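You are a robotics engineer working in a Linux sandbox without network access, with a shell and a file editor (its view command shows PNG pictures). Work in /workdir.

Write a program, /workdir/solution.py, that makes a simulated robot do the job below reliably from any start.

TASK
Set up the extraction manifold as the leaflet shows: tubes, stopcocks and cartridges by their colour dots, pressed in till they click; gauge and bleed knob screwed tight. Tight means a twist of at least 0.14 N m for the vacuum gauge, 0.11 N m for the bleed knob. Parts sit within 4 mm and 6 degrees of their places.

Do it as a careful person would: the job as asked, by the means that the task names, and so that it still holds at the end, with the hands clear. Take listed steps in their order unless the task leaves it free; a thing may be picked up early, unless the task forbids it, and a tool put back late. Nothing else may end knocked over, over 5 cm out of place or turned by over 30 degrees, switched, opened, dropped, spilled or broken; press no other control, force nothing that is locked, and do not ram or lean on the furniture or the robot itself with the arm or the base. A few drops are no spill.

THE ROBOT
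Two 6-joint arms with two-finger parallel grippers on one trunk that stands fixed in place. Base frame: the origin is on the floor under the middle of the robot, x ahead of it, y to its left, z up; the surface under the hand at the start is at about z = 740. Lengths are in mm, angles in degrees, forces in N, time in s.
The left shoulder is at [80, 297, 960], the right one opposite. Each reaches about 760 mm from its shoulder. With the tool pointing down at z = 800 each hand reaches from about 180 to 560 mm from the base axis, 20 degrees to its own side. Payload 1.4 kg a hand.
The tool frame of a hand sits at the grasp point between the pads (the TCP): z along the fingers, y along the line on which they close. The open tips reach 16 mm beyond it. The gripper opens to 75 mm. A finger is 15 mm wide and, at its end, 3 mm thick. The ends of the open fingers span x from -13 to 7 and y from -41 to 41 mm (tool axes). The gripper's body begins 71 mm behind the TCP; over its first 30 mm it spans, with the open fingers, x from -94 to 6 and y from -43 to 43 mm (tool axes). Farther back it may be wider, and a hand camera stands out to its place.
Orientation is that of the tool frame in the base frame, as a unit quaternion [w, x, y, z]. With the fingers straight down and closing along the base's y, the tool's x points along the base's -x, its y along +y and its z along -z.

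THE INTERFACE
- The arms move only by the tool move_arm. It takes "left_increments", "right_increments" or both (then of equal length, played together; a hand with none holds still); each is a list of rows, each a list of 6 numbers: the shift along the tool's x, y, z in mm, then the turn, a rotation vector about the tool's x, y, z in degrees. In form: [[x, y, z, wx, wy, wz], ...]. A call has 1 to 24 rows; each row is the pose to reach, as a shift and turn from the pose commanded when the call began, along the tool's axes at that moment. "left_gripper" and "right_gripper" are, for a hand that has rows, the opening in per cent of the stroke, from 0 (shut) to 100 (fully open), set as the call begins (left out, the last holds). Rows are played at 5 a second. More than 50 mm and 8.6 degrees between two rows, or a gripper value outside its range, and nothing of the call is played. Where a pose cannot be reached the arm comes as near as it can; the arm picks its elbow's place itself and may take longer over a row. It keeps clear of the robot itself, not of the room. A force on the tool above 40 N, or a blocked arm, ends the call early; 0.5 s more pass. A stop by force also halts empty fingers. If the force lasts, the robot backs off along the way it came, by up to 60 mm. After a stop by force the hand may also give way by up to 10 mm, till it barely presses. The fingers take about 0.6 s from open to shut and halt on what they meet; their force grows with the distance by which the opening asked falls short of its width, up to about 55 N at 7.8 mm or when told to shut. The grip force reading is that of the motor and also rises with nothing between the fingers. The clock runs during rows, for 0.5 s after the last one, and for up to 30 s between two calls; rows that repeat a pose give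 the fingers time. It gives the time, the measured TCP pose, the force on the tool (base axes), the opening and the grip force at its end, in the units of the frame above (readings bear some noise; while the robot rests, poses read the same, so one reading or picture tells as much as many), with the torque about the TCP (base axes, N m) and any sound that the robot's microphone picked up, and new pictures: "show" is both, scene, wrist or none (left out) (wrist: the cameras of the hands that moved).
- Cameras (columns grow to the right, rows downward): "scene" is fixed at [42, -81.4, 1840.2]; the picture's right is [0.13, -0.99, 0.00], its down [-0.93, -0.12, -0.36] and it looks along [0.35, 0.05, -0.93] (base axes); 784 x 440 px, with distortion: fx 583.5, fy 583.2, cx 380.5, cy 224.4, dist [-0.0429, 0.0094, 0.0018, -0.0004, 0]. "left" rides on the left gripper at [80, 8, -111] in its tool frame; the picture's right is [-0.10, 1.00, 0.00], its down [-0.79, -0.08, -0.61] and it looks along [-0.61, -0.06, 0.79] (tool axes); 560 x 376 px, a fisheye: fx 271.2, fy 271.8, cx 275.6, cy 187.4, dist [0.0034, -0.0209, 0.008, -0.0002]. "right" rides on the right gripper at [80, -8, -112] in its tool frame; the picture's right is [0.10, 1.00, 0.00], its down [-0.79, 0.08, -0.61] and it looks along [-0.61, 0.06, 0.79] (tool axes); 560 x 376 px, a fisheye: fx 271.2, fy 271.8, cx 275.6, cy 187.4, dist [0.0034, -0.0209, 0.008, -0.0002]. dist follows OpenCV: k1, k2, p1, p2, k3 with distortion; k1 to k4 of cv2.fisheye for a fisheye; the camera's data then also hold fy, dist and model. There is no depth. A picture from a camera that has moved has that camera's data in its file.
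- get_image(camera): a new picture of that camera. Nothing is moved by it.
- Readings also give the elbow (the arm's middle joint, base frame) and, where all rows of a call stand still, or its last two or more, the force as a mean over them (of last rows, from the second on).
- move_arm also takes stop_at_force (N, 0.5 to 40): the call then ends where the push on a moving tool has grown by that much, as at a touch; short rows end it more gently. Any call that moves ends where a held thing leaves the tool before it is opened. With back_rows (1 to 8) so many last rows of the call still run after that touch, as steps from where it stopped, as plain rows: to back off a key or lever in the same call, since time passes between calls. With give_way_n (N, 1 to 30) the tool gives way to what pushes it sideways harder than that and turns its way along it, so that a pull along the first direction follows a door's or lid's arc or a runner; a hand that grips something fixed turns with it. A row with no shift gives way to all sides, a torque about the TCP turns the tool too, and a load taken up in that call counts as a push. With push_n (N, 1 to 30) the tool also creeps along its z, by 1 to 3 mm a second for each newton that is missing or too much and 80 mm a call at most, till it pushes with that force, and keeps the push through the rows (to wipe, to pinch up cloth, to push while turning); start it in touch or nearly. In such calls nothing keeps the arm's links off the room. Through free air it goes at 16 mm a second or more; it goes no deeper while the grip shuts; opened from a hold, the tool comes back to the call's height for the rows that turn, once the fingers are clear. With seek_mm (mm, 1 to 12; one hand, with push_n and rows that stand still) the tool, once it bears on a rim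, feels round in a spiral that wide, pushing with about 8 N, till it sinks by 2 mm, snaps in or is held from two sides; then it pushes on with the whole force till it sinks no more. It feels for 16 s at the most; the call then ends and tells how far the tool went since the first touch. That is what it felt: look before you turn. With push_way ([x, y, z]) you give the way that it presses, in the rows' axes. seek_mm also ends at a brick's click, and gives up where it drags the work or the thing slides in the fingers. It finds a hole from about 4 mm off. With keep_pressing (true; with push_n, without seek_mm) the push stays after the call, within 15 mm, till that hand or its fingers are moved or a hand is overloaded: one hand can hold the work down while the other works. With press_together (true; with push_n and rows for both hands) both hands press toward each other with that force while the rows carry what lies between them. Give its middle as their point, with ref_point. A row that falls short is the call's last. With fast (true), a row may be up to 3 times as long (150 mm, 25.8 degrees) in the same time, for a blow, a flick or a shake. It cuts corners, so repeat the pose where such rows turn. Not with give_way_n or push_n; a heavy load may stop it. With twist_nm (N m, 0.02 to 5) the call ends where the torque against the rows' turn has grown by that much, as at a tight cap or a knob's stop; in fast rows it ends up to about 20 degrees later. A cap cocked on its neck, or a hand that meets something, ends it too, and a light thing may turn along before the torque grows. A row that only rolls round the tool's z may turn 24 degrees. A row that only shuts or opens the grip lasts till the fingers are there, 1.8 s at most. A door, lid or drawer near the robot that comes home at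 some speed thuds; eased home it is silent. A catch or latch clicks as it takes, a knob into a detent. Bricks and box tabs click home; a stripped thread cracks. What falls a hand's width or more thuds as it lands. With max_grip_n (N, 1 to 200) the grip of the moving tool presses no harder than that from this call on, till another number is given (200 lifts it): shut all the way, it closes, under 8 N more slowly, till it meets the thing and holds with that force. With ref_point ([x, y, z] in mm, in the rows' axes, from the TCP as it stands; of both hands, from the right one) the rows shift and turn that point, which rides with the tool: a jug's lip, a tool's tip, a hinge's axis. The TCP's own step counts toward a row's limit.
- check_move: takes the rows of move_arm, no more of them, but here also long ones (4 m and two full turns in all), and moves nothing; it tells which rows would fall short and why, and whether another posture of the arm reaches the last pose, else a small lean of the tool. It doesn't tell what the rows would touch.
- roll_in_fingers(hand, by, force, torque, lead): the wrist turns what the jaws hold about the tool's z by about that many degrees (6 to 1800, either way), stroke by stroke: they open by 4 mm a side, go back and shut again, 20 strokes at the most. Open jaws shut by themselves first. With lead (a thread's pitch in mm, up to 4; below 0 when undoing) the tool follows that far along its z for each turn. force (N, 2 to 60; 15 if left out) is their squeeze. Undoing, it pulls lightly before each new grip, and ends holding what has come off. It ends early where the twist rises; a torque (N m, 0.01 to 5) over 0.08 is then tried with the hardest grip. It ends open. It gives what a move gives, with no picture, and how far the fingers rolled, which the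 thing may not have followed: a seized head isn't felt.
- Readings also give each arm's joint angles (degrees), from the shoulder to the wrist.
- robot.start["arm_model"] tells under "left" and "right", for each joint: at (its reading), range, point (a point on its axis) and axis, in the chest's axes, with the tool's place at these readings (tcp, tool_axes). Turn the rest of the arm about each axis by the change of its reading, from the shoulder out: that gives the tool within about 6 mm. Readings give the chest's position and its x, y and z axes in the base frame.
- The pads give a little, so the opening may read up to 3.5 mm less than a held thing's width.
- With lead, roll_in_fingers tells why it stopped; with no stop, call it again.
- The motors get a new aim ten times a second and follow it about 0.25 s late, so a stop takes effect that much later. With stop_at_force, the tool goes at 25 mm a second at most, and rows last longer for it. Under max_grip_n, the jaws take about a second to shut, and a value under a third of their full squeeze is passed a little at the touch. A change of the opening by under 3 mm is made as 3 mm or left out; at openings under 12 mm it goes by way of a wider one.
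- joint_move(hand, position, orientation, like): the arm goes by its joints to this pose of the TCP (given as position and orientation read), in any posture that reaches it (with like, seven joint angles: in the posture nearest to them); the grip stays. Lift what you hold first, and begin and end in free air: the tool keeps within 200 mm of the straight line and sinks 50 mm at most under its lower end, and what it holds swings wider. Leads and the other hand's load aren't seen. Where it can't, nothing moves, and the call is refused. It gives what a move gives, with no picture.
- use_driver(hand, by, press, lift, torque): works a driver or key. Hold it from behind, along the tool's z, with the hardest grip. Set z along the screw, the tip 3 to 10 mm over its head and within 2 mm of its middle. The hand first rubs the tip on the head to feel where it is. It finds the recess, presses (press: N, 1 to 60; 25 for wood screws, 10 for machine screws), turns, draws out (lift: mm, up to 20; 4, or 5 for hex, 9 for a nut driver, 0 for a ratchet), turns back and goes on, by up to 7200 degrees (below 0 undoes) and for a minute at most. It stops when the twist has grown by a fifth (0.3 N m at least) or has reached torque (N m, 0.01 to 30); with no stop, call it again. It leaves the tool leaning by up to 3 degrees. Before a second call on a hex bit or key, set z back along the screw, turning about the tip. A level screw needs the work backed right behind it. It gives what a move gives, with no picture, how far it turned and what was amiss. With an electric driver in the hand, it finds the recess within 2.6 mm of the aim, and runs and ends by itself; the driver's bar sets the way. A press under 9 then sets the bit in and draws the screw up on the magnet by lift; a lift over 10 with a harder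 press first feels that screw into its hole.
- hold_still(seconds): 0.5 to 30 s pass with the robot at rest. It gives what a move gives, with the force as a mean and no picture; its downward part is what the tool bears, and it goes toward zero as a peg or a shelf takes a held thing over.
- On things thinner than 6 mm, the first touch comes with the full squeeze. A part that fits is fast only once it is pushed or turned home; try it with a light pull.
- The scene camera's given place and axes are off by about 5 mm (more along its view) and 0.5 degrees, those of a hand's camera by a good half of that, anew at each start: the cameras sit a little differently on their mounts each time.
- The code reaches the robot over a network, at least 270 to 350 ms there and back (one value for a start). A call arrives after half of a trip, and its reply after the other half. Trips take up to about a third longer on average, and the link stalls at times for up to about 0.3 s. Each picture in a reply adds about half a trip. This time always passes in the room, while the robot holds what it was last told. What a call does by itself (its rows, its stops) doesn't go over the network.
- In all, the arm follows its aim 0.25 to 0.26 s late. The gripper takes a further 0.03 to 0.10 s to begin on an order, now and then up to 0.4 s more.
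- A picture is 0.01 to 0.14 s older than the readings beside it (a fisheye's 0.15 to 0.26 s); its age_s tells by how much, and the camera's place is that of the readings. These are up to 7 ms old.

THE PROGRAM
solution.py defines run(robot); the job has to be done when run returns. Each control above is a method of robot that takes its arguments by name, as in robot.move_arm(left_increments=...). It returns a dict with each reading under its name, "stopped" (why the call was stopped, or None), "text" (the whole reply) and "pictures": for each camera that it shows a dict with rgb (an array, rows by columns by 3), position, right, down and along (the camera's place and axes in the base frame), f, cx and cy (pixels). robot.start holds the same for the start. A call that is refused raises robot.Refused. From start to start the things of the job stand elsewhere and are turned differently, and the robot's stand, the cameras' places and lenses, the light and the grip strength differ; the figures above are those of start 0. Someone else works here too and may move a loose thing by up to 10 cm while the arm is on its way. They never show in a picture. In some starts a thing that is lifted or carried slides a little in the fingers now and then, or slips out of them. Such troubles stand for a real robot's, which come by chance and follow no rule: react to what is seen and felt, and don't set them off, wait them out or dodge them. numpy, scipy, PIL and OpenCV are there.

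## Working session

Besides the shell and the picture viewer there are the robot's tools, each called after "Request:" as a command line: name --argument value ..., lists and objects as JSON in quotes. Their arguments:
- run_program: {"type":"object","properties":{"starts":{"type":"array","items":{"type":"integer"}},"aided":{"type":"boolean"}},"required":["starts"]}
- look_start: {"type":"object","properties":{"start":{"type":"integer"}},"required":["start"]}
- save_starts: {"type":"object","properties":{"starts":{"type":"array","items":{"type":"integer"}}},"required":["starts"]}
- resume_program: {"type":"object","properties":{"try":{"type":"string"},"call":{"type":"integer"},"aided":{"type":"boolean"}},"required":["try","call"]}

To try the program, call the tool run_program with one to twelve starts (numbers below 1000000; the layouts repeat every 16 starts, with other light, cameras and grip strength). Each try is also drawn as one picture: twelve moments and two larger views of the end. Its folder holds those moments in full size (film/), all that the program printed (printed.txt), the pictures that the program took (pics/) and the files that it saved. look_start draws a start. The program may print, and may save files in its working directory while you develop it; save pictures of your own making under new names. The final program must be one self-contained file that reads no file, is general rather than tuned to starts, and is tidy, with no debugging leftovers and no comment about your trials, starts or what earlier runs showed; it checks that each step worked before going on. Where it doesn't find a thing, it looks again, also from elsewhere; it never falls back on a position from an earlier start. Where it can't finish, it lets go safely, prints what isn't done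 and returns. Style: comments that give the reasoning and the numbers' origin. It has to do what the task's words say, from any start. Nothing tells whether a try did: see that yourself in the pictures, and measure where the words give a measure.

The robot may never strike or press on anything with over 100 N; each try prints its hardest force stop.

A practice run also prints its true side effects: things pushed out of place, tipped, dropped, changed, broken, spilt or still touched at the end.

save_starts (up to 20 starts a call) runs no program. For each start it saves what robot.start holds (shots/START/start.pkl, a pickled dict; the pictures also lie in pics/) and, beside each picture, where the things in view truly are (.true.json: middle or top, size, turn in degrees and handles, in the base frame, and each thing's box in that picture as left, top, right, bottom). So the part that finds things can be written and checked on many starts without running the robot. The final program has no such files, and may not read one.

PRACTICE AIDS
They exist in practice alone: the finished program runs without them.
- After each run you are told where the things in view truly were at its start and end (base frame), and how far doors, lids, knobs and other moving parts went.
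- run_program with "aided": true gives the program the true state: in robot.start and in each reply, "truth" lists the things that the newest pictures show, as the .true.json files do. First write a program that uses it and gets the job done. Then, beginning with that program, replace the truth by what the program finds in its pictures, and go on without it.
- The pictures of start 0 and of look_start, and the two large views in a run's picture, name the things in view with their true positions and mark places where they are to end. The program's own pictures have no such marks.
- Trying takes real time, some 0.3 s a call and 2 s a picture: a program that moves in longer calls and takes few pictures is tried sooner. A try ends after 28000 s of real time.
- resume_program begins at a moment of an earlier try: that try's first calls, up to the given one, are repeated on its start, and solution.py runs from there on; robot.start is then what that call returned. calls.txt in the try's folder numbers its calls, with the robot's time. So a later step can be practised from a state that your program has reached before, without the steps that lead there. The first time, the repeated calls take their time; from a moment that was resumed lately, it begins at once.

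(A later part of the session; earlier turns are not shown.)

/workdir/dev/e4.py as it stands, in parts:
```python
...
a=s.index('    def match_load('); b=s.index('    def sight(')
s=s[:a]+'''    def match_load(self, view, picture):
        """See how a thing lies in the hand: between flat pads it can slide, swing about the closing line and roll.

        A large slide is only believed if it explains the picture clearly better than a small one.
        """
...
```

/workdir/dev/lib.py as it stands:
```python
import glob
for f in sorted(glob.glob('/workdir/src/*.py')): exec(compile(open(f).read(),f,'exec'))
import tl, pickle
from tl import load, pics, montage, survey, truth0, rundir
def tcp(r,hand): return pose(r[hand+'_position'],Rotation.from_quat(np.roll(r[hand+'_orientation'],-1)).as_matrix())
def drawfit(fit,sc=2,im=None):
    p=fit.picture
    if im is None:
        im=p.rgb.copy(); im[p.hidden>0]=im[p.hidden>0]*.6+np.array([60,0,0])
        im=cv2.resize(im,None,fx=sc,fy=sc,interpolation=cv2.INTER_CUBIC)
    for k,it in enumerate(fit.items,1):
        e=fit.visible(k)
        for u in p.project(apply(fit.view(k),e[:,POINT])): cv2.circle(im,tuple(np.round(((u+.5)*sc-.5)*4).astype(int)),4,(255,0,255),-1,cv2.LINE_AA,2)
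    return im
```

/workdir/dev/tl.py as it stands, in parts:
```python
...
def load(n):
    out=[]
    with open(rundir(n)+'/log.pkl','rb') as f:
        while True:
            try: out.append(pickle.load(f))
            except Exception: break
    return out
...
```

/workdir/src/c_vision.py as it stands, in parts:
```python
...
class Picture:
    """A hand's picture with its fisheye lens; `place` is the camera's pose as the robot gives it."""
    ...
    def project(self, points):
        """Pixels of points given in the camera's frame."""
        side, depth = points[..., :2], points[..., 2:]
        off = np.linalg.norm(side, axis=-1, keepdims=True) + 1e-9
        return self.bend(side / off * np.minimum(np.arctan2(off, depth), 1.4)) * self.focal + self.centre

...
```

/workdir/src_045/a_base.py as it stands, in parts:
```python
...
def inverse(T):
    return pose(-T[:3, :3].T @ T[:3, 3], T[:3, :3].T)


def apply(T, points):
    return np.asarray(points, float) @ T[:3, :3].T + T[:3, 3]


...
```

Request:
run_program --starts '[192,193,194,195,196,197,198,199,200,201,202,203]'

```text
start 192: the program ran to its end; ended at 1552 s after 733 calls; force stops 0; side effects: none; picture: runs/045_start192/film.png
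truly, at the start (base frame, mm): manifold rack middle [443.0, -416.0, 794.0], turned -66.0 degrees; manifold lid middle [598.0, -369.0, 761.0], turned -98.0 degrees; red collection tube middle [439.0, 209.0, 794.0], turned -87.0 degrees; yellow collection tube middle [444.0, 125.0, 794.0], turned -87.0 degrees; green collection tube middle [434.0, 293.0, 794.0], turned -87.0 degrees; blue collection tube middle [441.0, 167.0, 794.0], turned -87.0 degrees; purple collection tube middle [436.0, 251.0, 794.0], turned -87.0 degrees; red stopcock middle [342.0, 161.0, 779.0], turned -87.0 degrees; red extraction cartridge middle [388.0, 248.0, 781.0], turned -87.0 degrees; yellow stopcock middle [335.0, 287.0, 779.0], turned -87.0 degrees; yellow extraction cartridge middle [393.0, 164.0, 781.0], turned -87.0 degrees; green stopcock middle [345.0, 119.0, 779.0], turned -87.0 degrees; green extraction cartridge middle [391.0, 206.0, 781.0], turned -87.0 degrees; blue stopcock middle [337.0, 245.0, 779.0], turned -87.0 degrees; blue extraction cartridge middle [396.0, 123.0, 781.0], turned -87.0 degrees; purple stopcock middle [340.0, 203.0, 779.0], turned -87.0 degrees
truly, at the end (base frame, mm): manifold rack middle [471.0, -86.0, 804.0], turned -85.0 degrees; manifold lid middle [470.0, -86.0, 865.0], turned -85.0 degrees; red collection tube middle [463.0, 3.0, 804.0], turned -154.0 degrees; red stopcock middle [459.0, 3.0, 896.0], turned -82.0 degrees; red extraction cartridge middle [463.0, 2.0, 942.0], turned -140.0 degrees; yellow stopcock middle [462.0, -33.0, 896.0], turned -84.0 degrees; yellow extraction cartridge middle [466.0, -33.0, 942.0], turned -123.0 degrees; green stopcock middle [466.0, -69.0, 896.0], turned -85.0 degrees; green extraction cartridge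 middle [469.0, -69.0, 942.0], turned -141.0 degrees; blue stopcock middle [469.0, -105.0, 896.0], turned -84.0 degrees; blue extraction cartridge middle [472.0, -104.0, 942.0], turned -134.0 degrees; purple stopcock middle [472.0, -140.0, 896.0], turned -86.0 degrees; purple extraction cartridge middle [476.0, -140.0, 942.0], turned 157.0 degrees; blanking stopper middle [479.0, -176.0, 891.0], turned -126.0 degrees; vacuum gauge middle [374.0, -62.0, 786.0], turned -5.0 degrees; bleed knob middle [380.0, -126.0, 780.0], turned -1.0 degrees

start 193: the program ran to its end; ended at 1892 s after 924 calls; force stops 0; side effects: none; picture: runs/045_start193/film.png
truly, at the start (base frame, mm): manifold rack middle [404.0, -276.0, 794.0], turned 4.0 degrees; manifold lid middle [564.0, -378.0, 761.0], turned -172.0 degrees; red collection tube middle [377.0, 203.0, 794.0], turned -95.0 degrees; yellow collection tube middle [369.0, 119.0, 794.0], turned -95.0 degrees; green collection tube middle [385.0, 286.0, 794.0], turned -95.0 degrees; blue collection tube middle [373.0, 161.0, 794.0], turned -95.0 degrees; purple collection tube middle [381.0, 245.0, 794.0], turned -95.0 degrees; red stopcock middle [275.0, 170.0, 779.0], turned -95.0 degrees; red extraction cartridge middle [334.0, 249.0, 781.0], turned -95.0 degrees; yellow stopcock middle [287.0, 296.0, 779.0], turned -95.0 degrees; yellow extraction cartridge middle [326.0, 166.0, 781.0], turned -95.0 degrees; green stopcock middle [271.0, 129.0, 779.0], turned -95.0 degrees; green extraction cartridge middle [330.0, 207.0, 781.0], turned -95.0 degrees; blue stopcock middle [283.0, 254.0, 779.0], turned -95.0 degrees; blue extraction cartridge middle [322.0, 124.0, 781.0], turned -95.0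 degrees; purple stopcock middle [279.0, 212.0, 779.0], turned -95.0 degrees
truly, at the end (base frame, mm): manifold rack middle [405.0, -88.0, 804.0], turned -86.0 degrees; manifold lid middle [404.0, -89.0, 865.0], turned -86.0 degrees; red collection tube middle [400.0, 1.0, 804.0], turned -166.0 degrees; red stopcock middle [395.0, 1.0, 896.0], turned -86.0 degrees; red extraction cartridge middle [399.0, 1.0, 942.0], turned -146.0 degrees; yellow stopcock middle [397.0, -35.0, 896.0], turned -86.0 degrees; yellow extraction cartridge middle [401.0, -35.0, 942.0], turned -140.0 degrees; green stopcock middle [400.0, -71.0, 896.0], turned -87.0 degrees; green extraction cartridge middle [403.0, -71.0, 942.0], turned -146.0 degrees; blue stopcock middle [402.0, -107.0, 896.0], turned -85.0 degrees; blue extraction cartridge middle [406.0, -107.0, 942.0], turned -80.0 degrees; purple stopcock middle [404.0, -143.0, 896.0], turned -85.0 degrees; purple extraction cartridge middle [408.0, -143.0, 942.0], turned 11.0 degrees; blanking stopper middle [410.0, -179.0, 891.0], turned -141.0 degrees; vacuum gauge middle [310.0, -63.0, 786.0], turned 65.0 degrees; bleed knob middle [314.0, -127.0, 780.0], turned 115.0 degrees

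start 194: the program ran to its end; ended at 1526 s after 720 calls; force stops 0; side effects: none; picture: runs/045_start194/film.png
truly, at the start (base frame, mm): manifold rack middle [392.0, -434.0, 794.0], turned -84.0 degrees; manifold lid middle [640.0, -442.0, 761.0], turned 157.0 degrees; red collection tube middle [532.0, 219.0, 794.0], turned -70.0 degrees; yellow collection tube middle [561.0, 140.0, 794.0], turned -70.0 degrees; green collection tube middle [504.0, 298.0, 794.0], turned -70.0 degrees; blue collection tube middle [547.0, 180.0, 794.0], turned -70.0 degrees; purple collection tube middle [518.0, 259.0, 794.0], turned -70.0 degrees; red stopcock middle [453.0, 146.0, 779.0], turned -70.0 degrees; red extraction cartridge middle [473.0, 242.0, 781.0], turned -70.0 degrees; yellow stopcock middle [411.0, 264.0, 779.0], turned -70.0 degrees; yellow extraction cartridge middle [502.0, 163.0, 781.0], turned -70.0 degrees; green stopcock middle [468.0, 106.0, 779.0], turned -70.0 degrees; green extraction cartridge middle [487.0, 203.0, 781.0], turned -70.0 degrees; blue stopcock middle [425.0, 225.0, 779.0], turned -70.0 degrees; blue extraction cartridge middle [516.0, 124.0, 781.0], turned -70.0 degrees; purple stopcock middle [439.0, 185.0, 779.0], turned -70.0 degrees
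truly, at the end (base frame, mm): manifold rack middle [470.0, -109.0, 804.0], turned -97.0 degrees; manifold lid middle [468.0, -111.0, 865.0], turned -96.0 degrees; red collection tube middle [481.0, -20.0, 804.0], turned -117.0 degrees; red stopcock middle [475.0, -22.0, 896.0], turned -95.0 degrees; red extraction cartridge middle [478.0, -22.0, 942.0], turned -118.0 degrees; yellow stopcock middle [471.0, -57.0, 896.0], turned -96.0 degrees; yellow extraction cartridge middle [474.0, -58.0, 942.0], turned -102.0 degrees; green stopcock middle [467.0, -93.0, 896.0], turned -96.0 degrees; green extraction cartridge middle [470.0, -94.0, 942.0], turned -146.0 degrees; blue stopcock middle [463.0, -129.0, 896.0], turned -95.0 degrees; blue extraction cartridge middle [466.0, -129.0, 942.0], turned -142.0 degrees; purple stopcock middle [459.0, -165.0, 896.0], turned -96.0 degrees; purple extraction cartridge middle [463.0, -165.0, 942.0], turned 151.0 degrees; blanking stopper middle [459.0, -201.0, 891.0], turned -56.0 degrees; vacuum gauge middle [380.0, -68.0, 786.0], turned 113.0 degrees; bleed knob middle [373.0, -132.0, 780.0], turned -11.0 degrees

start 195: the program ran to its end; ended at 2006 s after 968 calls; force stops 0; side effects: none; picture: runs/045_start195/film.png
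truly, at the start (base frame, mm): manifold rack middle [409.0, -432.0, 794.0], turned 2.0 degrees; manifold lid middle [599.0, -384.0, 761.0], turned -95.0 degrees; red collection tube middle [586.0, 179.0, 794.0], turned -107.0 degrees; yellow collection tube middle [562.0, 99.0, 794.0], turned -107.0 degrees; green collection tube middle [611.0, 259.0, 794.0], turned -107.0 degrees; blue collection tube middle [574.0, 139.0, 794.0], turned -107.0 degrees; purple collection tube middle [599.0, 219.0, 794.0], turned -107.0 degrees; red stopcock middle [479.0, 168.0, 779.0], turned -107.0 degrees; red extraction cartridge middle [553.0, 233.0, 781.0], turned -107.0 degrees; yellow stopcock middle [516.0, 288.0, 779.0], turned -107.0 degrees; yellow extraction cartridge middle [528.0, 153.0, 781.0], turned -107.0 degrees; green stopcock middle [467.0, 128.0, 779.0], turned -107.0 degrees; green extraction cartridge middle [540.0, 193.0, 781.0], turned -107.0 degrees; blue stopcock middle [504.0, 248.0, 779.0], turned -107.0 degrees; blue extraction cartridge middle [516.0, 113.0, 781.0], turned -107.0 degrees; purple stopcock middle [491.0, 208.0, 779.0], turned -107.0 degrees
truly, at the end (base frame, mm): manifold rack middle [531.0, -112.0, 804.0], turned -89.0 degrees; manifold lid middle [530.0, -112.0, 865.0], turned -89.0 degrees; red collection tube middle [529.0, -23.0, 804.0], turned -74.0 degrees; red stopcock middle [525.0, -22.0, 896.0], turned -89.0 degrees; red extraction cartridge middle [529.0, -23.0, 942.0], turned -156.0 degrees; yellow stopcock middle [526.0, -58.0, 896.0], turned -89.0 degrees; yellow extraction cartridge middle [529.0, -58.0, 942.0], turned -140.0 degrees; green stopcock middle [526.0, -94.0, 896.0], turned -91.0 degrees; green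 extraction cartridge middle [529.0, -94.0, 942.0], turned -140.0 degrees; blue stopcock middle [527.0, -130.0, 896.0], turned -89.0 degrees; blue extraction cartridge middle [530.0, -130.0, 942.0], turned -138.0 degrees; purple stopcock middle [527.0, -166.0, 896.0], turned -90.0 degrees; purple extraction cartridge middle [530.0, -166.0, 942.0], turned 66.0 degrees; blanking stopper middle [531.0, -202.0, 891.0], turned -139.0 degrees; vacuum gauge middle [435.0, -80.0, 786.0], turned -41.0 degrees; bleed knob middle [436.0, -144.0, 780.0], turned -122.0 degrees

start 196: the program ran to its end; ended at 1774 s after 863 calls; force stops 0; side effects: none; picture: runs/045_start196/film.png
truly, at the start (base frame, mm): manifold rack middle [405.0, -302.0, 794.0], turned -91.0 degrees; manifold lid middle [579.0, -323.0, 761.0], turned 62.0 degrees; red collection tube middle [465.0, 335.0, 794.0], turned -81.0 degrees; yellow collection tube middle [478.0, 252.0, 794.0], turned -81.0 degrees; green collection tube middle [452.0, 418.0, 794.0], turned -81.0 degrees; blue collection tube middle [471.0, 294.0, 794.0], turned -81.0 degrees; purple collection tube middle [458.0, 377.0, 794.0], turned -81.0 degrees; red stopcock middle [373.0, 279.0, 779.0], turned -81.0 degrees; red extraction cartridge middle [411.0, 369.0, 781.0], turned -81.0 degrees; yellow stopcock middle [354.0, 403.0, 779.0], turned -81.0 degrees; yellow extraction cartridge middle [424.0, 286.0, 781.0], turned -81.0 degrees; green stopcock middle [380.0, 237.0, 779.0], turned -81.0 degrees; green extraction cartridge middle [417.0, 328.0, 781.0], turned -81.0 degrees; blue stopcock middle [360.0, 362.0, 779.0], turned -81.0 degrees; blue extraction cartridge middle [430.0, 245.0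, 781.0], turned -81.0 degrees; purple stopcock middle [367.0, 320.0, 779.0], turned -81.0 degrees
truly, at the end (base frame, mm): manifold rack middle [508.0, 4.0, 804.0], turned -91.0 degrees; manifold lid middle [507.0, 5.0, 865.0], turned -91.0 degrees; red collection tube middle [511.0, 94.0, 804.0], turned -91.0 degrees; red stopcock middle [505.0, 95.0, 896.0], turned -91.0 degrees; red extraction cartridge middle [509.0, 94.0, 942.0], turned -152.0 degrees; yellow stopcock middle [504.0, 60.0, 896.0], turned -106.0 degrees; yellow extraction cartridge middle [507.0, 59.0, 942.0], turned -135.0 degrees; green stopcock middle [504.0, 23.0, 896.0], turned -89.0 degrees; green extraction cartridge middle [507.0, 23.0, 942.0], turned -147.0 degrees; blue stopcock middle [503.0, -13.0, 896.0], turned -90.0 degrees; blue extraction cartridge middle [507.0, -13.0, 942.0], turned -141.0 degrees; purple stopcock middle [503.0, -49.0, 896.0], turned -90.0 degrees; purple extraction cartridge middle [506.0, -49.0, 942.0], turned 91.0 degrees; blanking stopper middle [505.0, -85.0, 891.0], turned -115.0 degrees; vacuum gauge middle [414.0, 40.0, 786.0], turned 168.0 degrees; bleed knob middle [413.0, -24.0, 780.0], turned -132.0 degrees

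start 197: the program ran to its end; ended at 1733 s after 870 calls; force stops 0; side effects: none; picture: runs/045_start197/film.png
truly, at the start (base frame, mm): manifold rack middle [279.0, -475.0, 794.0], turned -33.0 degrees; manifold lid middle [500.0, -504.0, 761.0], turned -112.0 degrees; red collection tube middle [539.0, 254.0, 794.0], turned -70.0 degrees; yellow collection tube middle [568.0, 175.0, 794.0], turned -70.0 degrees; green collection tube middle [511.0, 333.0, 794.0], turned -70.0 degrees; blue collection tube middle [554.0, 215.0, 794.0], turned -70.0 degrees; purple collection tube middle [525.0, 294.0, 794.0], turned -70.0 degrees; red stopcock middle [460.0, 181.0, 779.0], turned -70.0 degrees; red extraction cartridge middle [480.0, 277.0, 781.0], turned -70.0 degrees; yellow stopcock middle [417.0, 299.0, 779.0], turned -70.0 degrees; yellow extraction cartridge middle [509.0, 198.0, 781.0], turned -70.0 degrees; green stopcock middle [475.0, 141.0, 779.0], turned -70.0 degrees; green extraction cartridge middle [494.0, 238.0, 781.0], turned -70.0 degrees; blue stopcock middle [432.0, 260.0, 779.0], turned -70.0 degrees; blue extraction cartridge middle [523.0, 5.0, 749.0], turned 172.0 degrees; purple stopcock middle [446.0, 220.0, 779.0], turned -70.0 degrees
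truly, at the end (base frame, mm): manifold rack middle [407.0, -95.0, 804.0], turned -96.0 degrees; manifold lid middle [407.0, -96.0, 865.0], turned -96.0 degrees; red collection tube middle [416.0, -6.0, 804.0], turned -157.0 degrees; red stopcock middle [412.0, -6.0, 896.0], turned -95.0 degrees; red extraction cartridge middle [416.0, -7.0, 942.0], turned -130.0 degrees; yellow stopcock middle [409.0, -42.0, 896.0], turned -95.0 degrees; yellow extraction cartridge middle [413.0, -43.0, 942.0], turned -134.0 degrees; green stopcock middle [405.0, -78.0, 896.0], turned -95.0 degrees; green extraction cartridge middle [409.0, -78.0, 942.0], turned -152.0 degrees; blue stopcock middle [402.0, -114.0, 896.0], turned -96.0 degrees; blue extraction cartridge middle [405.0, -114.0, 942.0], turned 124.0 degrees; purple stopcock middle [398.0, -150.0, 896.0], turned -95.0 degrees; purple extraction cartridge middle [402.0, -150.0, 942.0], turned -126.0 degrees; blanking stopper middle [398.0, -186.0, 891.0], turned -108.0 degrees; vacuum gauge middle [317.0, -54.0, 786.0], turned 142.0 degrees; bleed knob middle [311.0, -118.0, 780.0], turned 56.0 degrees

start 198: the program ran to its end; ended at 1761 s after 810 calls; force stops 0; side effects: none; picture: runs/045_start198/film.png
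truly, at the start (base frame, mm): manifold rack middle [433.0, -443.0, 794.0], turned -96.0 degrees; manifold lid middle [640.0, -531.0, 761.0], turned -144.0 degrees; red collection tube middle [506.0, 160.0, 794.0], turned -77.0 degrees; yellow collection tube middle [525.0, 78.0, 794.0], turned -77.0 degrees; green collection tube middle [487.0, 242.0, 794.0], turned -77.0 degrees; blue collection tube middle [516.0, 119.0, 794.0], turned -77.0 degrees; purple collection tube middle [497.0, 201.0, 794.0], turned -77.0 degrees; red stopcock middle [419.0, 97.0, 779.0], turned -77.0 degrees; red extraction cartridge middle [450.0, 190.0, 781.0], turned -77.0 degrees; yellow stopcock middle [391.0, 219.0, 779.0], turned -77.0 degrees; yellow extraction cartridge middle [469.0, 108.0, 781.0], turned -77.0 degrees; green stopcock middle [428.0, 56.0, 779.0], turned -77.0 degrees; green extraction cartridge middle [459.0, 149.0, 781.0], turned -77.0 degrees; blue stopcock middle [400.0, 178.0, 779.0], turned -77.0 degrees; blue extraction cartridge middle [478.0, 67.0, 781.0], turned -77.0 degrees; purple stopcock middle [409.0, 138.0, 779.0], turned -77.0 degrees
truly, at the end (base frame, mm): manifold rack middle [484.0, -172.0, 804.0], turned -93.0 degrees; manifold lid middle [482.0, -173.0, 865.0], turned -93.0 degrees; red collection tube middle [490.0, -82.0, 804.0], turned -107.0 degrees; red stopcock middle [483.0, -82.0, 896.0], turned -94.0 degrees; red extraction cartridge middle [487.0, -83.0, 942.0], turned -110.0 degrees; yellow stopcock middle [481.0, -118.0, 896.0], turned -94.0 degrees; yellow extraction cartridge middle [485.0, -119.0, 942.0], turned -100.0 degrees; green stopcock middle [479.0, -154.0, 896.0], turned -94.0 degrees; green extraction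 cartridge middle [483.0, -155.0, 942.0], turned -127.0 degrees; blue stopcock middle [477.0, -190.0, 896.0], turned -94.0 degrees; blue extraction cartridge middle [481.0, -191.0, 942.0], turned -137.0 degrees; purple stopcock middle [475.0, -226.0, 896.0], turned -93.0 degrees; purple extraction cartridge middle [479.0, -226.0, 942.0], turned 128.0 degrees; blanking stopper middle [477.0, -262.0, 891.0], turned -113.0 degrees; vacuum gauge middle [391.0, -137.0, 786.0], turned -169.0 degrees; bleed knob middle [388.0, -201.0, 780.0], turned 38.0 degrees

start 199: the program ran to its end; ended at 1673 s after 835 calls; force stops 0; side effects: none; picture: runs/045_start199/film.png
truly, at the start (base frame, mm): manifold rack middle [265.0, -474.0, 794.0], turned 167.0 degrees; manifold lid middle [463.0, -386.0, 761.0], turned -85.0 degrees; red collection tube middle [376.0, 185.0, 794.0], turned -117.0 degrees; yellow collection tube middle [338.0, 110.0, 794.0], turned -117.0 degrees; green collection tube middle [414.0, 260.0, 794.0], turned -117.0 degrees; blue collection tube middle [357.0, 147.0, 794.0], turned -117.0 degrees; purple collection tube middle [395.0, 222.0, 794.0], turned -117.0 degrees; red stopcock middle [268.0, 192.0, 779.0], turned -117.0 degrees; red extraction cartridge middle [352.0, 244.0, 781.0], turned -117.0 degrees; yellow stopcock middle [325.0, 305.0, 779.0], turned -117.0 degrees; yellow extraction cartridge middle [314.0, 169.0, 781.0], turned -117.0 degrees; green stopcock middle [250.0, 155.0, 779.0], turned -117.0 degrees; green extraction cartridge middle [333.0, 206.0, 781.0], turned -117.0 degrees; blue stopcock middle [306.0, 267.0, 779.0], turned -117.0 degrees; blue extraction cartridge middle [295.0,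 131.0, 781.0], turned -117.0 degrees; purple stopcock middle [287.0, 230.0, 779.0], turned -117.0 degrees
truly, at the end (base frame, mm): manifold rack middle [416.0, -118.0, 804.0], turned -92.0 degrees; manifold lid middle [414.0, -120.0, 865.0], turned -92.0 degrees; red collection tube middle [419.0, -28.0, 804.0], turned 167.0 degrees; red stopcock middle [414.0, -30.0, 896.0], turned -89.0 degrees; red extraction cartridge middle [419.0, -30.0, 942.0], turned -164.0 degrees; yellow stopcock middle [413.0, -66.0, 896.0], turned -91.0 degrees; yellow extraction cartridge middle [416.0, -66.0, 942.0], turned -108.0 degrees; green stopcock middle [411.0, -102.0, 896.0], turned -90.0 degrees; green extraction cartridge middle [415.0, -102.0, 942.0], turned -153.0 degrees; blue stopcock middle [410.0, -138.0, 896.0], turned -91.0 degrees; blue extraction cartridge middle [413.0, -138.0, 942.0], turned -108.0 degrees; purple stopcock middle [409.0, -174.0, 896.0], turned -95.0 degrees; purple extraction cartridge middle [412.0, -174.0, 942.0], turned -141.0 degrees; blanking stopper middle [410.0, -210.0, 891.0], turned -167.0 degrees; vacuum gauge middle [322.0, -84.0, 786.0], turned 130.0 degrees; bleed knob middle [320.0, -148.0, 780.0], turned 15.0 degrees

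start 200: the program ran to its end; ended at 1645 s after 752 calls; force stops 0; side effects: none; picture: runs/045_start200/film.png
truly, at the start (base frame, mm): manifold rack middle [543.0, -366.0, 794.0], turned 174.0 degrees; manifold lid middle [561.0, -587.0, 761.0], turned 163.0 degrees; red collection tube middle [562.0, 151.0, 794.0], turned -90.0 degrees; yellow collection tube middle [562.0, 67.0, 794.0], turned -90.0 degrees; green collection tube middle [563.0, 235.0, 794.0], turned -90.0 degrees; blue collection tube middle [562.0, 109.0, 794.0], turned -90.0 degrees; purple collection tube middle [563.0, 193.0, 794.0], turned -90.0 degrees; red stopcock middle [463.0, 110.0, 779.0], turned -90.0 degrees; red extraction cartridge middle [515.0, 194.0, 781.0], turned -90.0 degrees; yellow stopcock middle [464.0, 236.0, 779.0], turned -90.0 degrees; yellow extraction cartridge middle [514.0, 110.0, 781.0], turned -90.0 degrees; green stopcock middle [462.0, 68.0, 779.0], turned -90.0 degrees; green extraction cartridge middle [514.0, 152.0, 781.0], turned -90.0 degrees; blue stopcock middle [463.0, 194.0, 779.0], turned -90.0 degrees; blue extraction cartridge middle [514.0, 68.0, 781.0], turned -90.0 degrees; purple stopcock middle [463.0, 152.0, 779.0], turned -90.0 degrees
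truly, at the end (base frame, mm): manifold rack middle [539.0, -174.0, 804.0], turned -95.0 degrees; manifold lid middle [538.0, -175.0, 865.0], turned -94.0 degrees; red stopcock middle [541.0, -85.0, 896.0], turned -95.0 degrees; red extraction cartridge middle [545.0, -86.0, 942.0], turned -119.0 degrees; yellow stopcock middle [538.0, -121.0, 896.0], turned -95.0 degrees; yellow extraction cartridge middle [541.0, -122.0, 942.0], turned -114.0 degrees; green stopcock middle [536.0, -157.0, 896.0], turned -95.0 degrees; green extraction cartridge middle [539.0, -157.0, 942.0], turned -123.0 degrees; blue stopcock middle [533.0, -193.0, 896.0], turned -95.0 degrees; blue extraction cartridge middle [536.0, -193.0, 942.0], turned -153.0 degrees; purple stopcock middle [530.0, -229.0, 896.0], turned -95.0 degrees; purple extraction cartridge middle [534.0, -229.0, 942.0], turned 109.0 degrees; blanking stopper middle [531.0, -265.0, 891.0], turned -123.0 degrees; vacuum gauge middle [447.0, -137.0, 786.0], turned -92.0 degrees; bleed knob middle [442.0, -201.0, 780.0], turned -174.0 degrees; gauge holder middle [330.0, -280.0, 748.0], turned -99.0 degrees

start 201: the program ran to its end; ended at 1749 s after 840 calls; force stops 0; side effects: none; picture: runs/045_start201/film.png
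truly, at the start (base frame, mm): manifold rack middle [408.0, -457.0, 794.0], turned -163.0 degrees; manifold lid middle [651.0, -383.0, 761.0], turned -93.0 degrees; red collection tube middle [428.0, 171.0, 794.0], turned -94.0 degrees; yellow collection tube middle [422.0, 87.0, 794.0], turned -94.0 degrees; green collection tube middle [435.0, 255.0, 794.0], turned -94.0 degrees; blue collection tube middle [425.0, 129.0, 794.0], turned -94.0 degrees; purple collection tube middle [432.0, 213.0, 794.0], turned -94.0 degrees; red stopcock middle [326.0, 137.0, 779.0], turned -94.0 degrees; red extraction cartridge middle [384.0, 217.0, 781.0], turned -94.0 degrees; yellow stopcock middle [336.0, 262.0, 779.0], turned -94.0 degrees; yellow extraction cartridge middle [377.0, 133.0, 781.0], turned -94.0 degrees; green stopcock middle [323.0, 95.0, 779.0], turned -94.0 degrees; green extraction cartridge middle [381.0, 175.0, 781.0], turned -94.0 degrees; blue stopcock middle [333.0, 220.0, 779.0], turned -94.0 degrees; blue extraction cartridge middle [374.0, 91.0, 781.0], turned -94.0 degrees; purple stopcock middle [329.0, 178.0, 779.0], turned -94.0 degrees
truly, at the end (base frame, mm): manifold rack middle [509.0, -108.0, 804.0], turned -85.0 degrees; manifold lid middle [508.0, -109.0, 865.0], turned -85.0 degrees; red collection tube middle [502.0, -19.0, 804.0], turned -66.0 degrees; red stopcock middle [497.0, -20.0, 896.0], turned -84.0 degrees; red extraction cartridge middle [501.0, -20.0, 942.0], turned -119.0 degrees; yellow stopcock middle [500.0, -56.0, 896.0], turned -84.0 degrees; yellow extraction cartridge middle [504.0, -56.0, 942.0], turned -109.0 degrees; green stopcock middle [503.0, -92.0, 896.0], turned -86.0 degrees; green extraction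 cartridge middle [506.0, -91.0, 942.0], turned -118.0 degrees; blue stopcock middle [506.0, -127.0, 896.0], turned -87.0 degrees; blue extraction cartridge middle [510.0, -127.0, 942.0], turned -125.0 degrees; purple stopcock middle [509.0, -163.0, 896.0], turned -87.0 degrees; purple extraction cartridge middle [512.0, -163.0, 942.0], turned 123.0 degrees; blanking stopper middle [515.0, -199.0, 891.0], turned -141.0 degrees; vacuum gauge middle [412.0, -84.0, 786.0], turned -99.0 degrees; bleed knob middle [417.0, -148.0, 780.0], turned -57.0 degrees

start 202: the program ran to its end; ended at 1496 s after 718 calls; force stops 0; side effects: none; picture: runs/045_start202/film.png
truly, at the start (base frame, mm): manifold rack middle [459.0, -393.0, 794.0], turned -92.0 degrees; manifold lid middle [595.0, -300.0, 761.0], turned -109.0 degrees; red collection tube middle [520.0, 315.0, 794.0], turned -84.0 degrees; yellow collection tube middle [529.0, 231.0, 794.0], turned -84.0 degrees; green collection tube middle [512.0, 398.0, 794.0], turned -84.0 degrees; blue collection tube middle [525.0, 273.0, 794.0], turned -84.0 degrees; purple collection tube middle [516.0, 356.0, 794.0], turned -84.0 degrees; red stopcock middle [426.0, 263.0, 779.0], turned -84.0 degrees; red extraction cartridge middle [468.0, 352.0, 781.0], turned -84.0 degrees; yellow stopcock middle [413.0, 388.0, 779.0], turned -84.0 degrees; yellow extraction cartridge middle [477.0, 268.0, 781.0], turned -84.0 degrees; green stopcock middle [430.0, 221.0, 779.0], turned -84.0 degrees; green extraction cartridge middle [472.0, 310.0, 781.0], turned -84.0 degrees; blue stopcock middle [417.0, 346.0, 779.0], turned -84.0 degrees; blue extraction cartridge middle [608.0, 150.0, 749.0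], turned 21.0 degrees; purple stopcock middle [421.0, 305.0, 779.0], turned -84.0 degrees
truly, at the end (base frame, mm): manifold rack middle [540.0, -27.0, 804.0], turned -93.0 degrees; manifold lid middle [539.0, -29.0, 865.0], turned -93.0 degrees; red collection tube middle [544.0, 63.0, 804.0], turned -83.0 degrees; red stopcock middle [541.0, 61.0, 896.0], turned -93.0 degrees; red extraction cartridge middle [544.0, 61.0, 942.0], turned -138.0 degrees; yellow stopcock middle [539.0, 25.0, 896.0], turned -92.0 degrees; yellow extraction cartridge middle [542.0, 25.0, 942.0], turned -133.0 degrees; green stopcock middle [537.0, -10.0, 896.0], turned -92.0 degrees; green extraction cartridge middle [540.0, -11.0, 942.0], turned -138.0 degrees; blue stopcock middle [535.0, -46.0, 896.0], turned -91.0 degrees; blue extraction cartridge middle [539.0, -47.0, 942.0], turned 81.0 degrees; purple stopcock middle [533.0, -82.0, 896.0], turned -92.0 degrees; purple extraction cartridge middle [537.0, -83.0, 942.0], turned -128.0 degrees; blanking stopper middle [535.0, -118.0, 891.0], turned -119.0 degrees; vacuum gauge middle [448.0, 9.0, 786.0], turned -101.0 degrees; bleed knob middle [445.0, -55.0, 780.0], turned -97.0 degrees

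start 203: the program ran to its end; ended at 1712 s after 820 calls; force stops 0; side effects: none; picture: runs/045_start203/film.png
truly, at the start (base frame, mm): manifold rack middle [574.0, -339.0, 794.0], turned -90.0 degrees; manifold lid middle [704.0, -312.0, 761.0], turned 100.0 degrees; red collection tube middle [548.0, 265.0, 794.0], turned -96.0 degrees; yellow collection tube middle [538.0, 182.0, 794.0], turned -96.0 degrees; green collection tube middle [557.0, 349.0, 794.0], turned -96.0 degrees; blue collection tube middle [543.0, 224.0, 794.0], turned -96.0 degrees; purple collection tube middle [552.0, 307.0, 794.0], turned -96.0 degrees; red stopcock middle [444.0, 235.0, 779.0], turned -96.0 degrees; red extraction cartridge middle [504.0, 313.0, 781.0], turned -96.0 degrees; yellow stopcock middle [458.0, 360.0, 779.0], turned -96.0 degrees; yellow extraction cartridge middle [495.0, 229.0, 781.0], turned -96.0 degrees; green stopcock middle [440.0, 193.0, 779.0], turned -96.0 degrees; green extraction cartridge middle [500.0, 271.0, 781.0], turned -96.0 degrees; blue stopcock middle [454.0, 318.0, 779.0], turned -96.0 degrees; blue extraction cartridge middle [490.0, 187.0, 781.0], turned -96.0 degrees; purple stopcock middle [449.0, 276.0, 779.0], turned -96.0 degrees
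truly, at the end (base frame, mm): manifold rack middle [559.0, -22.0, 804.0], turned -86.0 degrees; manifold lid middle [558.0, -22.0, 865.0], turned -86.0 degrees; red collection tube middle [551.0, 68.0, 804.0], turned -81.0 degrees; red stopcock middle [548.0, 67.0, 896.0], turned -84.0 degrees; red extraction cartridge middle [552.0, 67.0, 942.0], turned -143.0 degrees; yellow stopcock middle [551.0, 31.0, 896.0], turned -83.0 degrees; yellow extraction cartridge middle [554.0, 31.0, 942.0], turned -140.0 degrees; green stopcock middle [554.0, -5.0, 896.0], turned -85.0 degrees; green extraction cartridge middle [557.0, -5.0, 942.0], turned -136.0 degrees; blue stopcock middle [557.0, -41.0, 896.0], turned -84.0 degrees; blue extraction cartridge middle [560.0, -40.0, 942.0], turned -113.0 degrees; purple stopcock middle [559.0, -77.0, 896.0], turned -84.0 degrees; purple extraction cartridge middle [563.0, -76.0, 942.0], turned 121.0 degrees; blanking stopper middle [565.0, -112.0, 891.0], turned -130.0 degrees; vacuum gauge middle [462.0, 3.0, 786.0], turned -95.0 degrees; bleed knob middle [467.0, -61.0, 780.0], turned 68.0 degrees
```

```bash
cd /workdir; wc -c runs/045_*/printed.txt | tail -13; ls runs/045_start196; ls runs/045_start196/pics | wc -l; ls runs/045_start196/pics | tail -4; cat dev/mo.py; python - <<'E'
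import glob,json
fs=sorted(glob.glob('/workdir/runs/045_start196/pics/*.json'))
print(open(fs[-1]).read()[:600])
E
```

```text
0 runs/045_start192/printed.txt
0 runs/045_start193/printed.txt
0 runs/045_start194/printed.txt
0 runs/045_start195/printed.txt
0 runs/045_start196/printed.txt
0 runs/045_start197/printed.txt
0 runs/045_start198/printed.txt
0 runs/045_start199/printed.txt
0 runs/045_start200/printed.txt
0 runs/045_start201/printed.txt
0 runs/045_start202/printed.txt
0 runs/045_start203/printed.txt
0 total
calls.txt
film
film.png
pics
printed.txt
solution.py
252
901_left.json
901_left.png
903_left.json
903_left.png
import sys,glob,cv2,numpy as np
# mo.py run cols scale n1 n2 ... : montage of overlay pictures (r prefix = raw)
d='/workdir/runs/'+sys.argv[1].replace('_','_start'); cols=int(sys.argv[2]); crop=sys.argv[3]; ims=[]
for a in sys.argv[4:]:
    if a[0]=='r':
        im=cv2.imread(sorted(glob.glob(f'{d}/pics/{int(a[1:]):03d}_*.png'))[0]); im=cv2.resize(im[::-1,::-1] if im.shape[1]==560 else im,(1120,752),interpolation=cv2.INTER_CUBIC)
    else: im=cv2.imread(f'{d}/f{int(a):04d}.jpg')
    if im is None: continue
    im=cv2.resize(im[260:752,280:840],None,fx=.7,fy=.7,interpolation=cv2.INTER_AREA) if crop=='c' else cv2.resize(im,None,fx=float(crop),fy=float(crop),interpolation=cv2.INTER_AREA)
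    cv2.putText(im,a,(4,18),0,.6,(0,255,255),2); ims.append(im)
while len(ims)%cols: ims.append(0*ims[0])
cv2.imwrite('/workdir/v/a.png',np.vstack([np.hstack(ims[i:i+cols]) for i in range(0,len(ims),cols)]))
{"position": [449.4, 216.7, 1018.1], "right": [0.9076, 0.4197, -0.0031], "down": [0.1093, -0.229, 0.9672], "along": [0.4053, -0.8782, -0.2538], "f": 271.2, "cx": 275.6, "cy": 187.4, "fy": 271.8, "dist": [0.0034, -0.0209, 0.008, -0.0002], "model": "fisheye", "age_s": 0.18}
```

View /workdir/runs/045_start196/film.png

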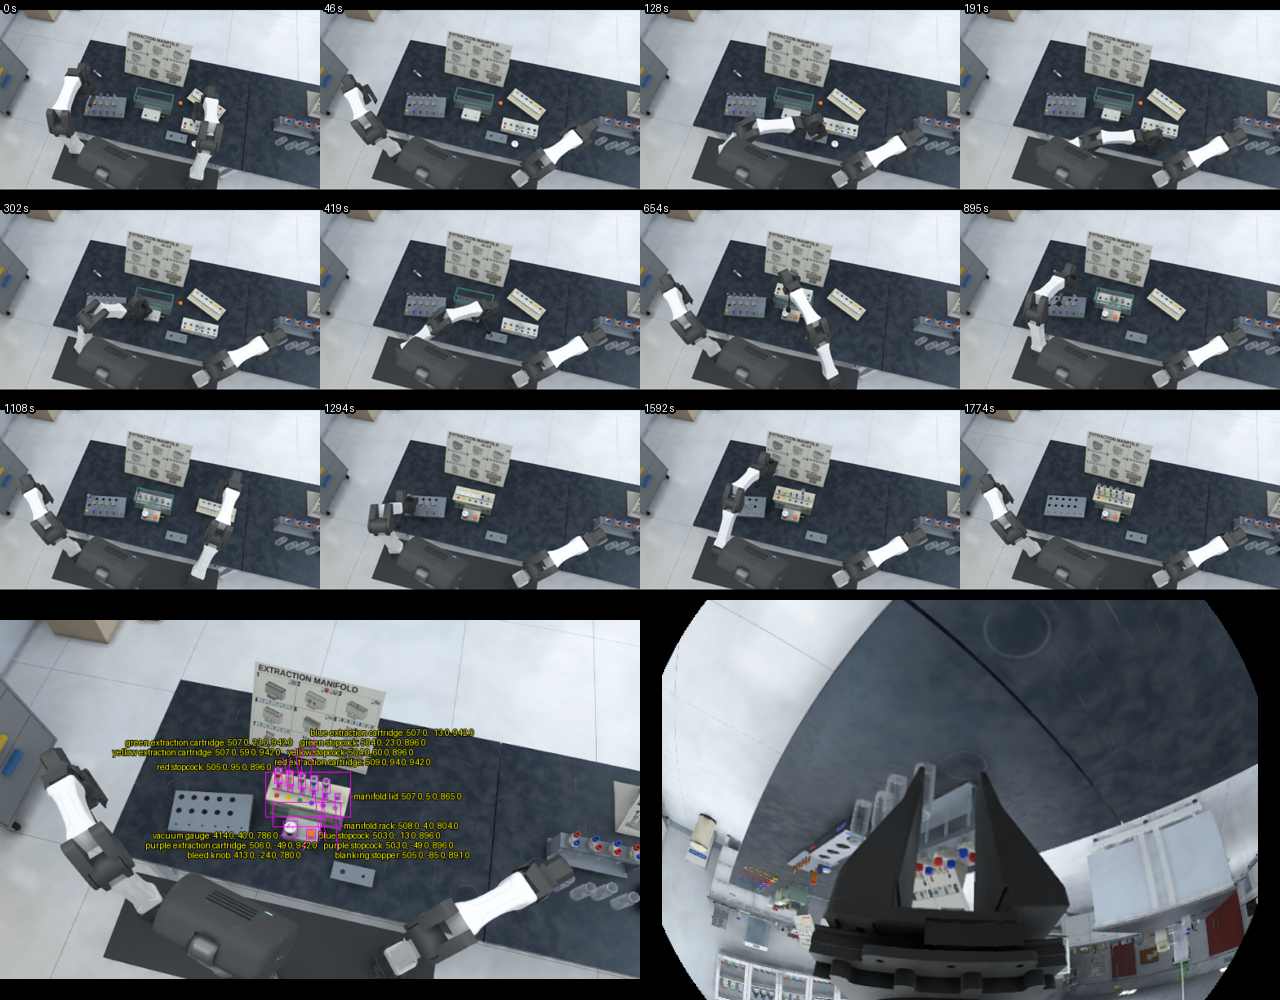

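```bash
cd /workdir; python - <<'E'
import glob,json,os
d='/workdir/runs/045_start196'
calls=[l.split() for l in open(d+'/calls.txt')]
looks=[c for c in calls if c[-1]=='get_image']
fs=sorted(glob.glob(d+'/pics/*.json'),key=lambda f:int(os.path.basename(f).split('_')[0]))
fs=[f for f in fs if not os.path.basename(f).startswith('000')]
print(len(looks),len(fs))
for c,f in list(zip(looks[::-1],fs[::-1]))[::-1]:
    if float(c[1])>1150: j=json.load(open(f)); print(c[0],c[1],os.path.basename(f)[:-5],j['position'])
E
```

```text
123 123
485 1162.9 537_right [510.4, -123.7, 963.4]
487 1164.8 539_right [510.5, -122.4, 956.5]
496 1177.6 549_right [513.4, -117.4, 963.4]
499 1184.7 552_right [325.9, 79.9, 884.6]
506 1198.0 559_right [393.6, -152.9, 1000.0]
508 1200.8 561_right [392.7, -155.5, 982.1]
529 1236.9 583_left [239.7, 351.7, 871.6]
538 1254.7 592_left [380.3, 3.9, 991.9]
540 1257.0 594_left [384.8, 4.1, 983.3]
561 1289.4 615_left [237.7, 394.1, 882.2]
570 1307.1 625_left [389.8, 38.8, 1001.7]
572 1309.3 627_left [386.8, 35.5, 992.9]
592 1338.0 647_left [262.4, 265.2, 892.7]
600 1352.6 655_left [395.4, 72.9, 1017.1]
602 1355.0 657_left [395.5, 74.2, 1000.1]
623 1386.6 679_left [241.3, 432.8, 902.7]
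632 1405.7 688_left [399.5, 107.3, 1024.7]
634 1408.1 690_left [400.8, 111.7, 1010.5]
673 1461.4 730_left [262.3, 304.2, 901.9]
681 1475.8 738_left [401.9, 141.7, 1020.4]
683 1477.9 740_left [403.3, 143.1, 1011.0]
700 1500.8 757_left [403.0, 105.6, 1021.7]
718 1528.2 776_left [320.3, 386.6, 880.0]
727 1547.5 785_left [397.6, 40.3, 1021.6]
729 1549.8 787_left [402.7, 41.8, 1014.7]
748 1579.1 806_left [292.3, 232.3, 866.5]
756 1596.0 815_left [425.3, 100.0, 1006.4]
758 1598.2 817_left [425.3, 102.9, 1001.7]
778 1628.7 837_left [284.3, 318.1, 890.7]
786 1646.8 845_left [436.7, 141.1, 1030.2]
788 1649.2 847_left [439.2, 139.3, 1023.1]
806 1676.6 866_left [291.6, 300.2, 889.2]
814 1694.0 874_left [440.1, 176.9, 1029.4]
816 1696.5 876_left [439.6, 175.1, 1021.5]
834 1724.4 894_left [276.3, 361.5, 891.5]
841 1738.2 901_left [451.6, 217.6, 1028.7]
843 1740.8 903_left [449.4, 216.7, 1018.1]
```

```bash
cd /workdir/dev; cat > t160.py <<'E'
import json,cv2,numpy as np,sys
from lib import *
d='/workdir/runs/045_start196/pics/'
ims=[]
for n in (688,690,738,740,757,785,815,845):
    j=json.load(open(f'{d}{n}_left.json')); im=cv2.imread(f'{d}{n}_left.png'); j['rgb']=im[:,:,::-1].copy()
    p=Picture(j); u,v=p.project(apply(inverse(p.place),np.array([[507,59,897.]])))[0]
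    if n in(688,690): u,v=275,140
    u=int(np.clip(u,60,500)); v=int(np.clip(v,60,316))
    c=cv2.resize(im[v-60:v+60,u-60:u+60][::-1,::-1],(360,360),interpolation=cv2.INTER_CUBIC)
    cv2.putText(c,str(n),(4,18),0,.6,(0,255,255),2); ims.append(c)
cv2.imwrite('/workdir/v/a.png',np.vstack([np.hstack(ims[:4]),np.hstack(ims[4:])]))
E
python t160.py; sed -n '622,722p' ../runs/045_start196/calls.txt | awk '{printf "%s:%.1f%s ", $1, $2-p, ($4=="get_image"?"L":""); p=$2}'
```

```text
622:1386.2 623:0.4L 624:1.8 625:1.9 626:1.2 627:1.7 628:3.8 629:3.2 630:3.1 631:2.1 632:0.3L 633:2.0 634:0.4L 635:1.8 636:1.1 637:2.0 638:1.3 639:1.2 640:1.3 641:1.3 642:1.2 643:1.3 644:1.2 645:1.3 646:1.2 647:1.3 648:1.2 649:1.3 650:1.2 651:1.3 652:1.2 653:1.3 654:1.2 655:1.3 656:1.2 657:1.3 658:1.2 659:1.3 660:1.2 661:1.3 662:1.2 663:1.3 664:1.2 665:1.3 666:1.2 667:1.3 668:1.0 669:1.3 670:1.7 671:3.8 672:2.6 673:0.4L 674:1.6 675:1.8 676:1.3 677:1.7 678:2.5 679:3.1 680:2.0 681:0.4L 682:1.8 683:0.3L 684:2.0 685:1.5 686:1.6 687:1.3 688:1.2 689:1.3 690:1.2 691:1.3 692:1.2 693:1.3 694:1.2 695:1.1 696:1.3 697:1.6 698:1.9 699:1.6 700:0.3L 701:1.7 702:1.8 703:1.3 704:1.2 705:1.3 706:1.2 707:1.3 708:1.2 709:1.3 710:1.3 711:1.2 712:1.2 713:1.2 714:1.7 715:1.9 716:4.6 717:1.7 718:0.3L 719:1.8 720:1.6 721:1.9 722:1.2 
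```

View /workdir/v/a.png

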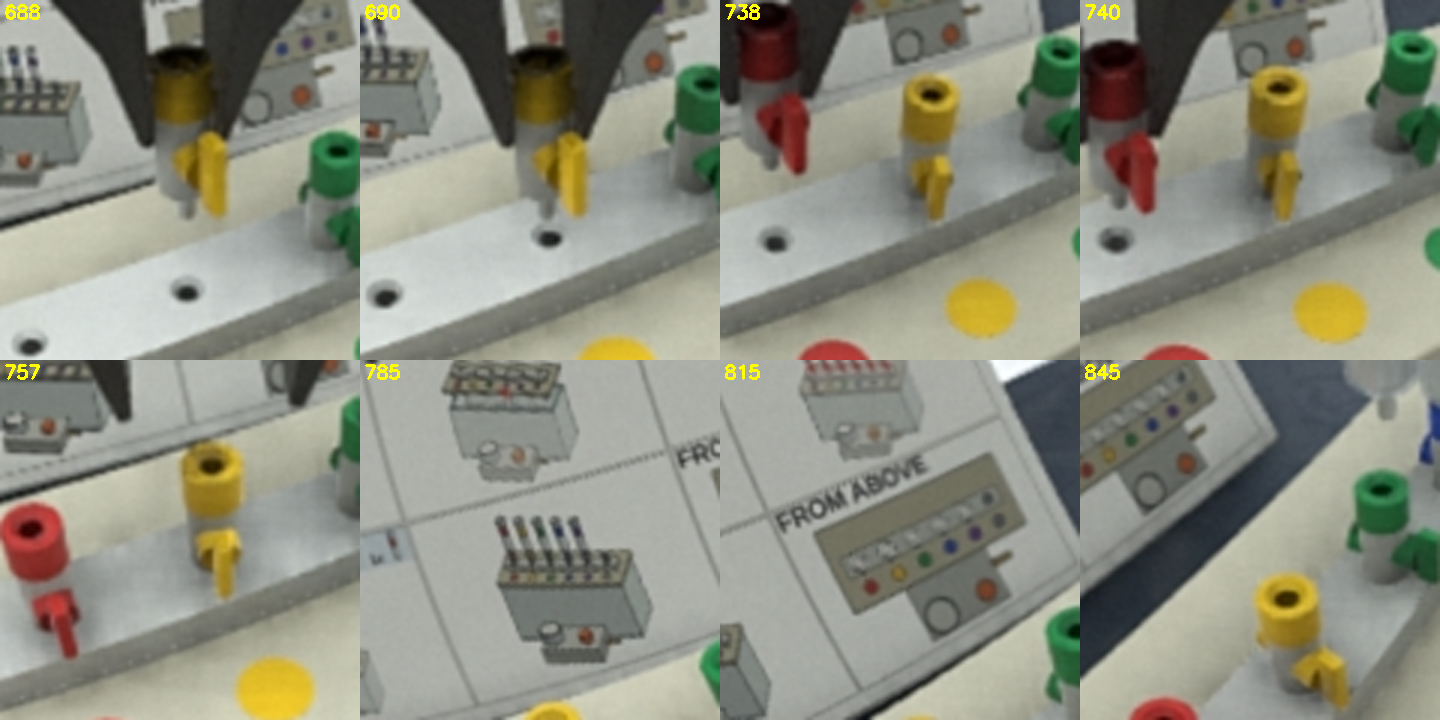

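```bash
cd /workdir; grep -l -E "press_again|not heard" runs/0*/trace.txt | tr '\n' ' '; cat dev/t112.py | head -40; grep -l lever_angle dev/*.py | grep -v -E "sol_|final_"
```

```text
runs/024_start3/trace.txt runs/024_start38/trace.txt runs/026_start49/trace.txt runs/026_start51/trace.txt runs/028_start0/trace.txt runs/028_start7/trace.txt runs/039_start143/trace.txt # force before/at snap, by kind and run
import glob,re,sys,collections
for f in sorted(sum([glob.glob(f'/workdir/runs/{r}*/trace.txt') for r in sys.argv[1:]],[])):
    L=open(f).read().split('\n'); out=collections.defaultdict(list); kind=None; top=0; ang=0
    for l in L:
        m=re.search(r'>> seize (?:\w+ )?(\w+)@',l)
        if m: kind=m.group(1); top=0
        m=re.search(r' err \[.*?\] ([\d.]+) at .* F \[\s*(\S+)\s+(\S+)\s+(\S+?)\s*\]',l)
        if m and kind:
            if 'snap' in l: out[kind].append(f'{top:.0f}'+(f'/{float(m.group(1)):.0f}°' if kind=='cartridge' else '')); kind=None
            top=max(top,float(m.group(4)))
    print(f.split('/')[3][:3]+f.split('/')[3][9:],' | '.join(k[:4]+' '+' '.join(v) for k,v in out.items()))
dev/t132.py
dev/t93.py
```

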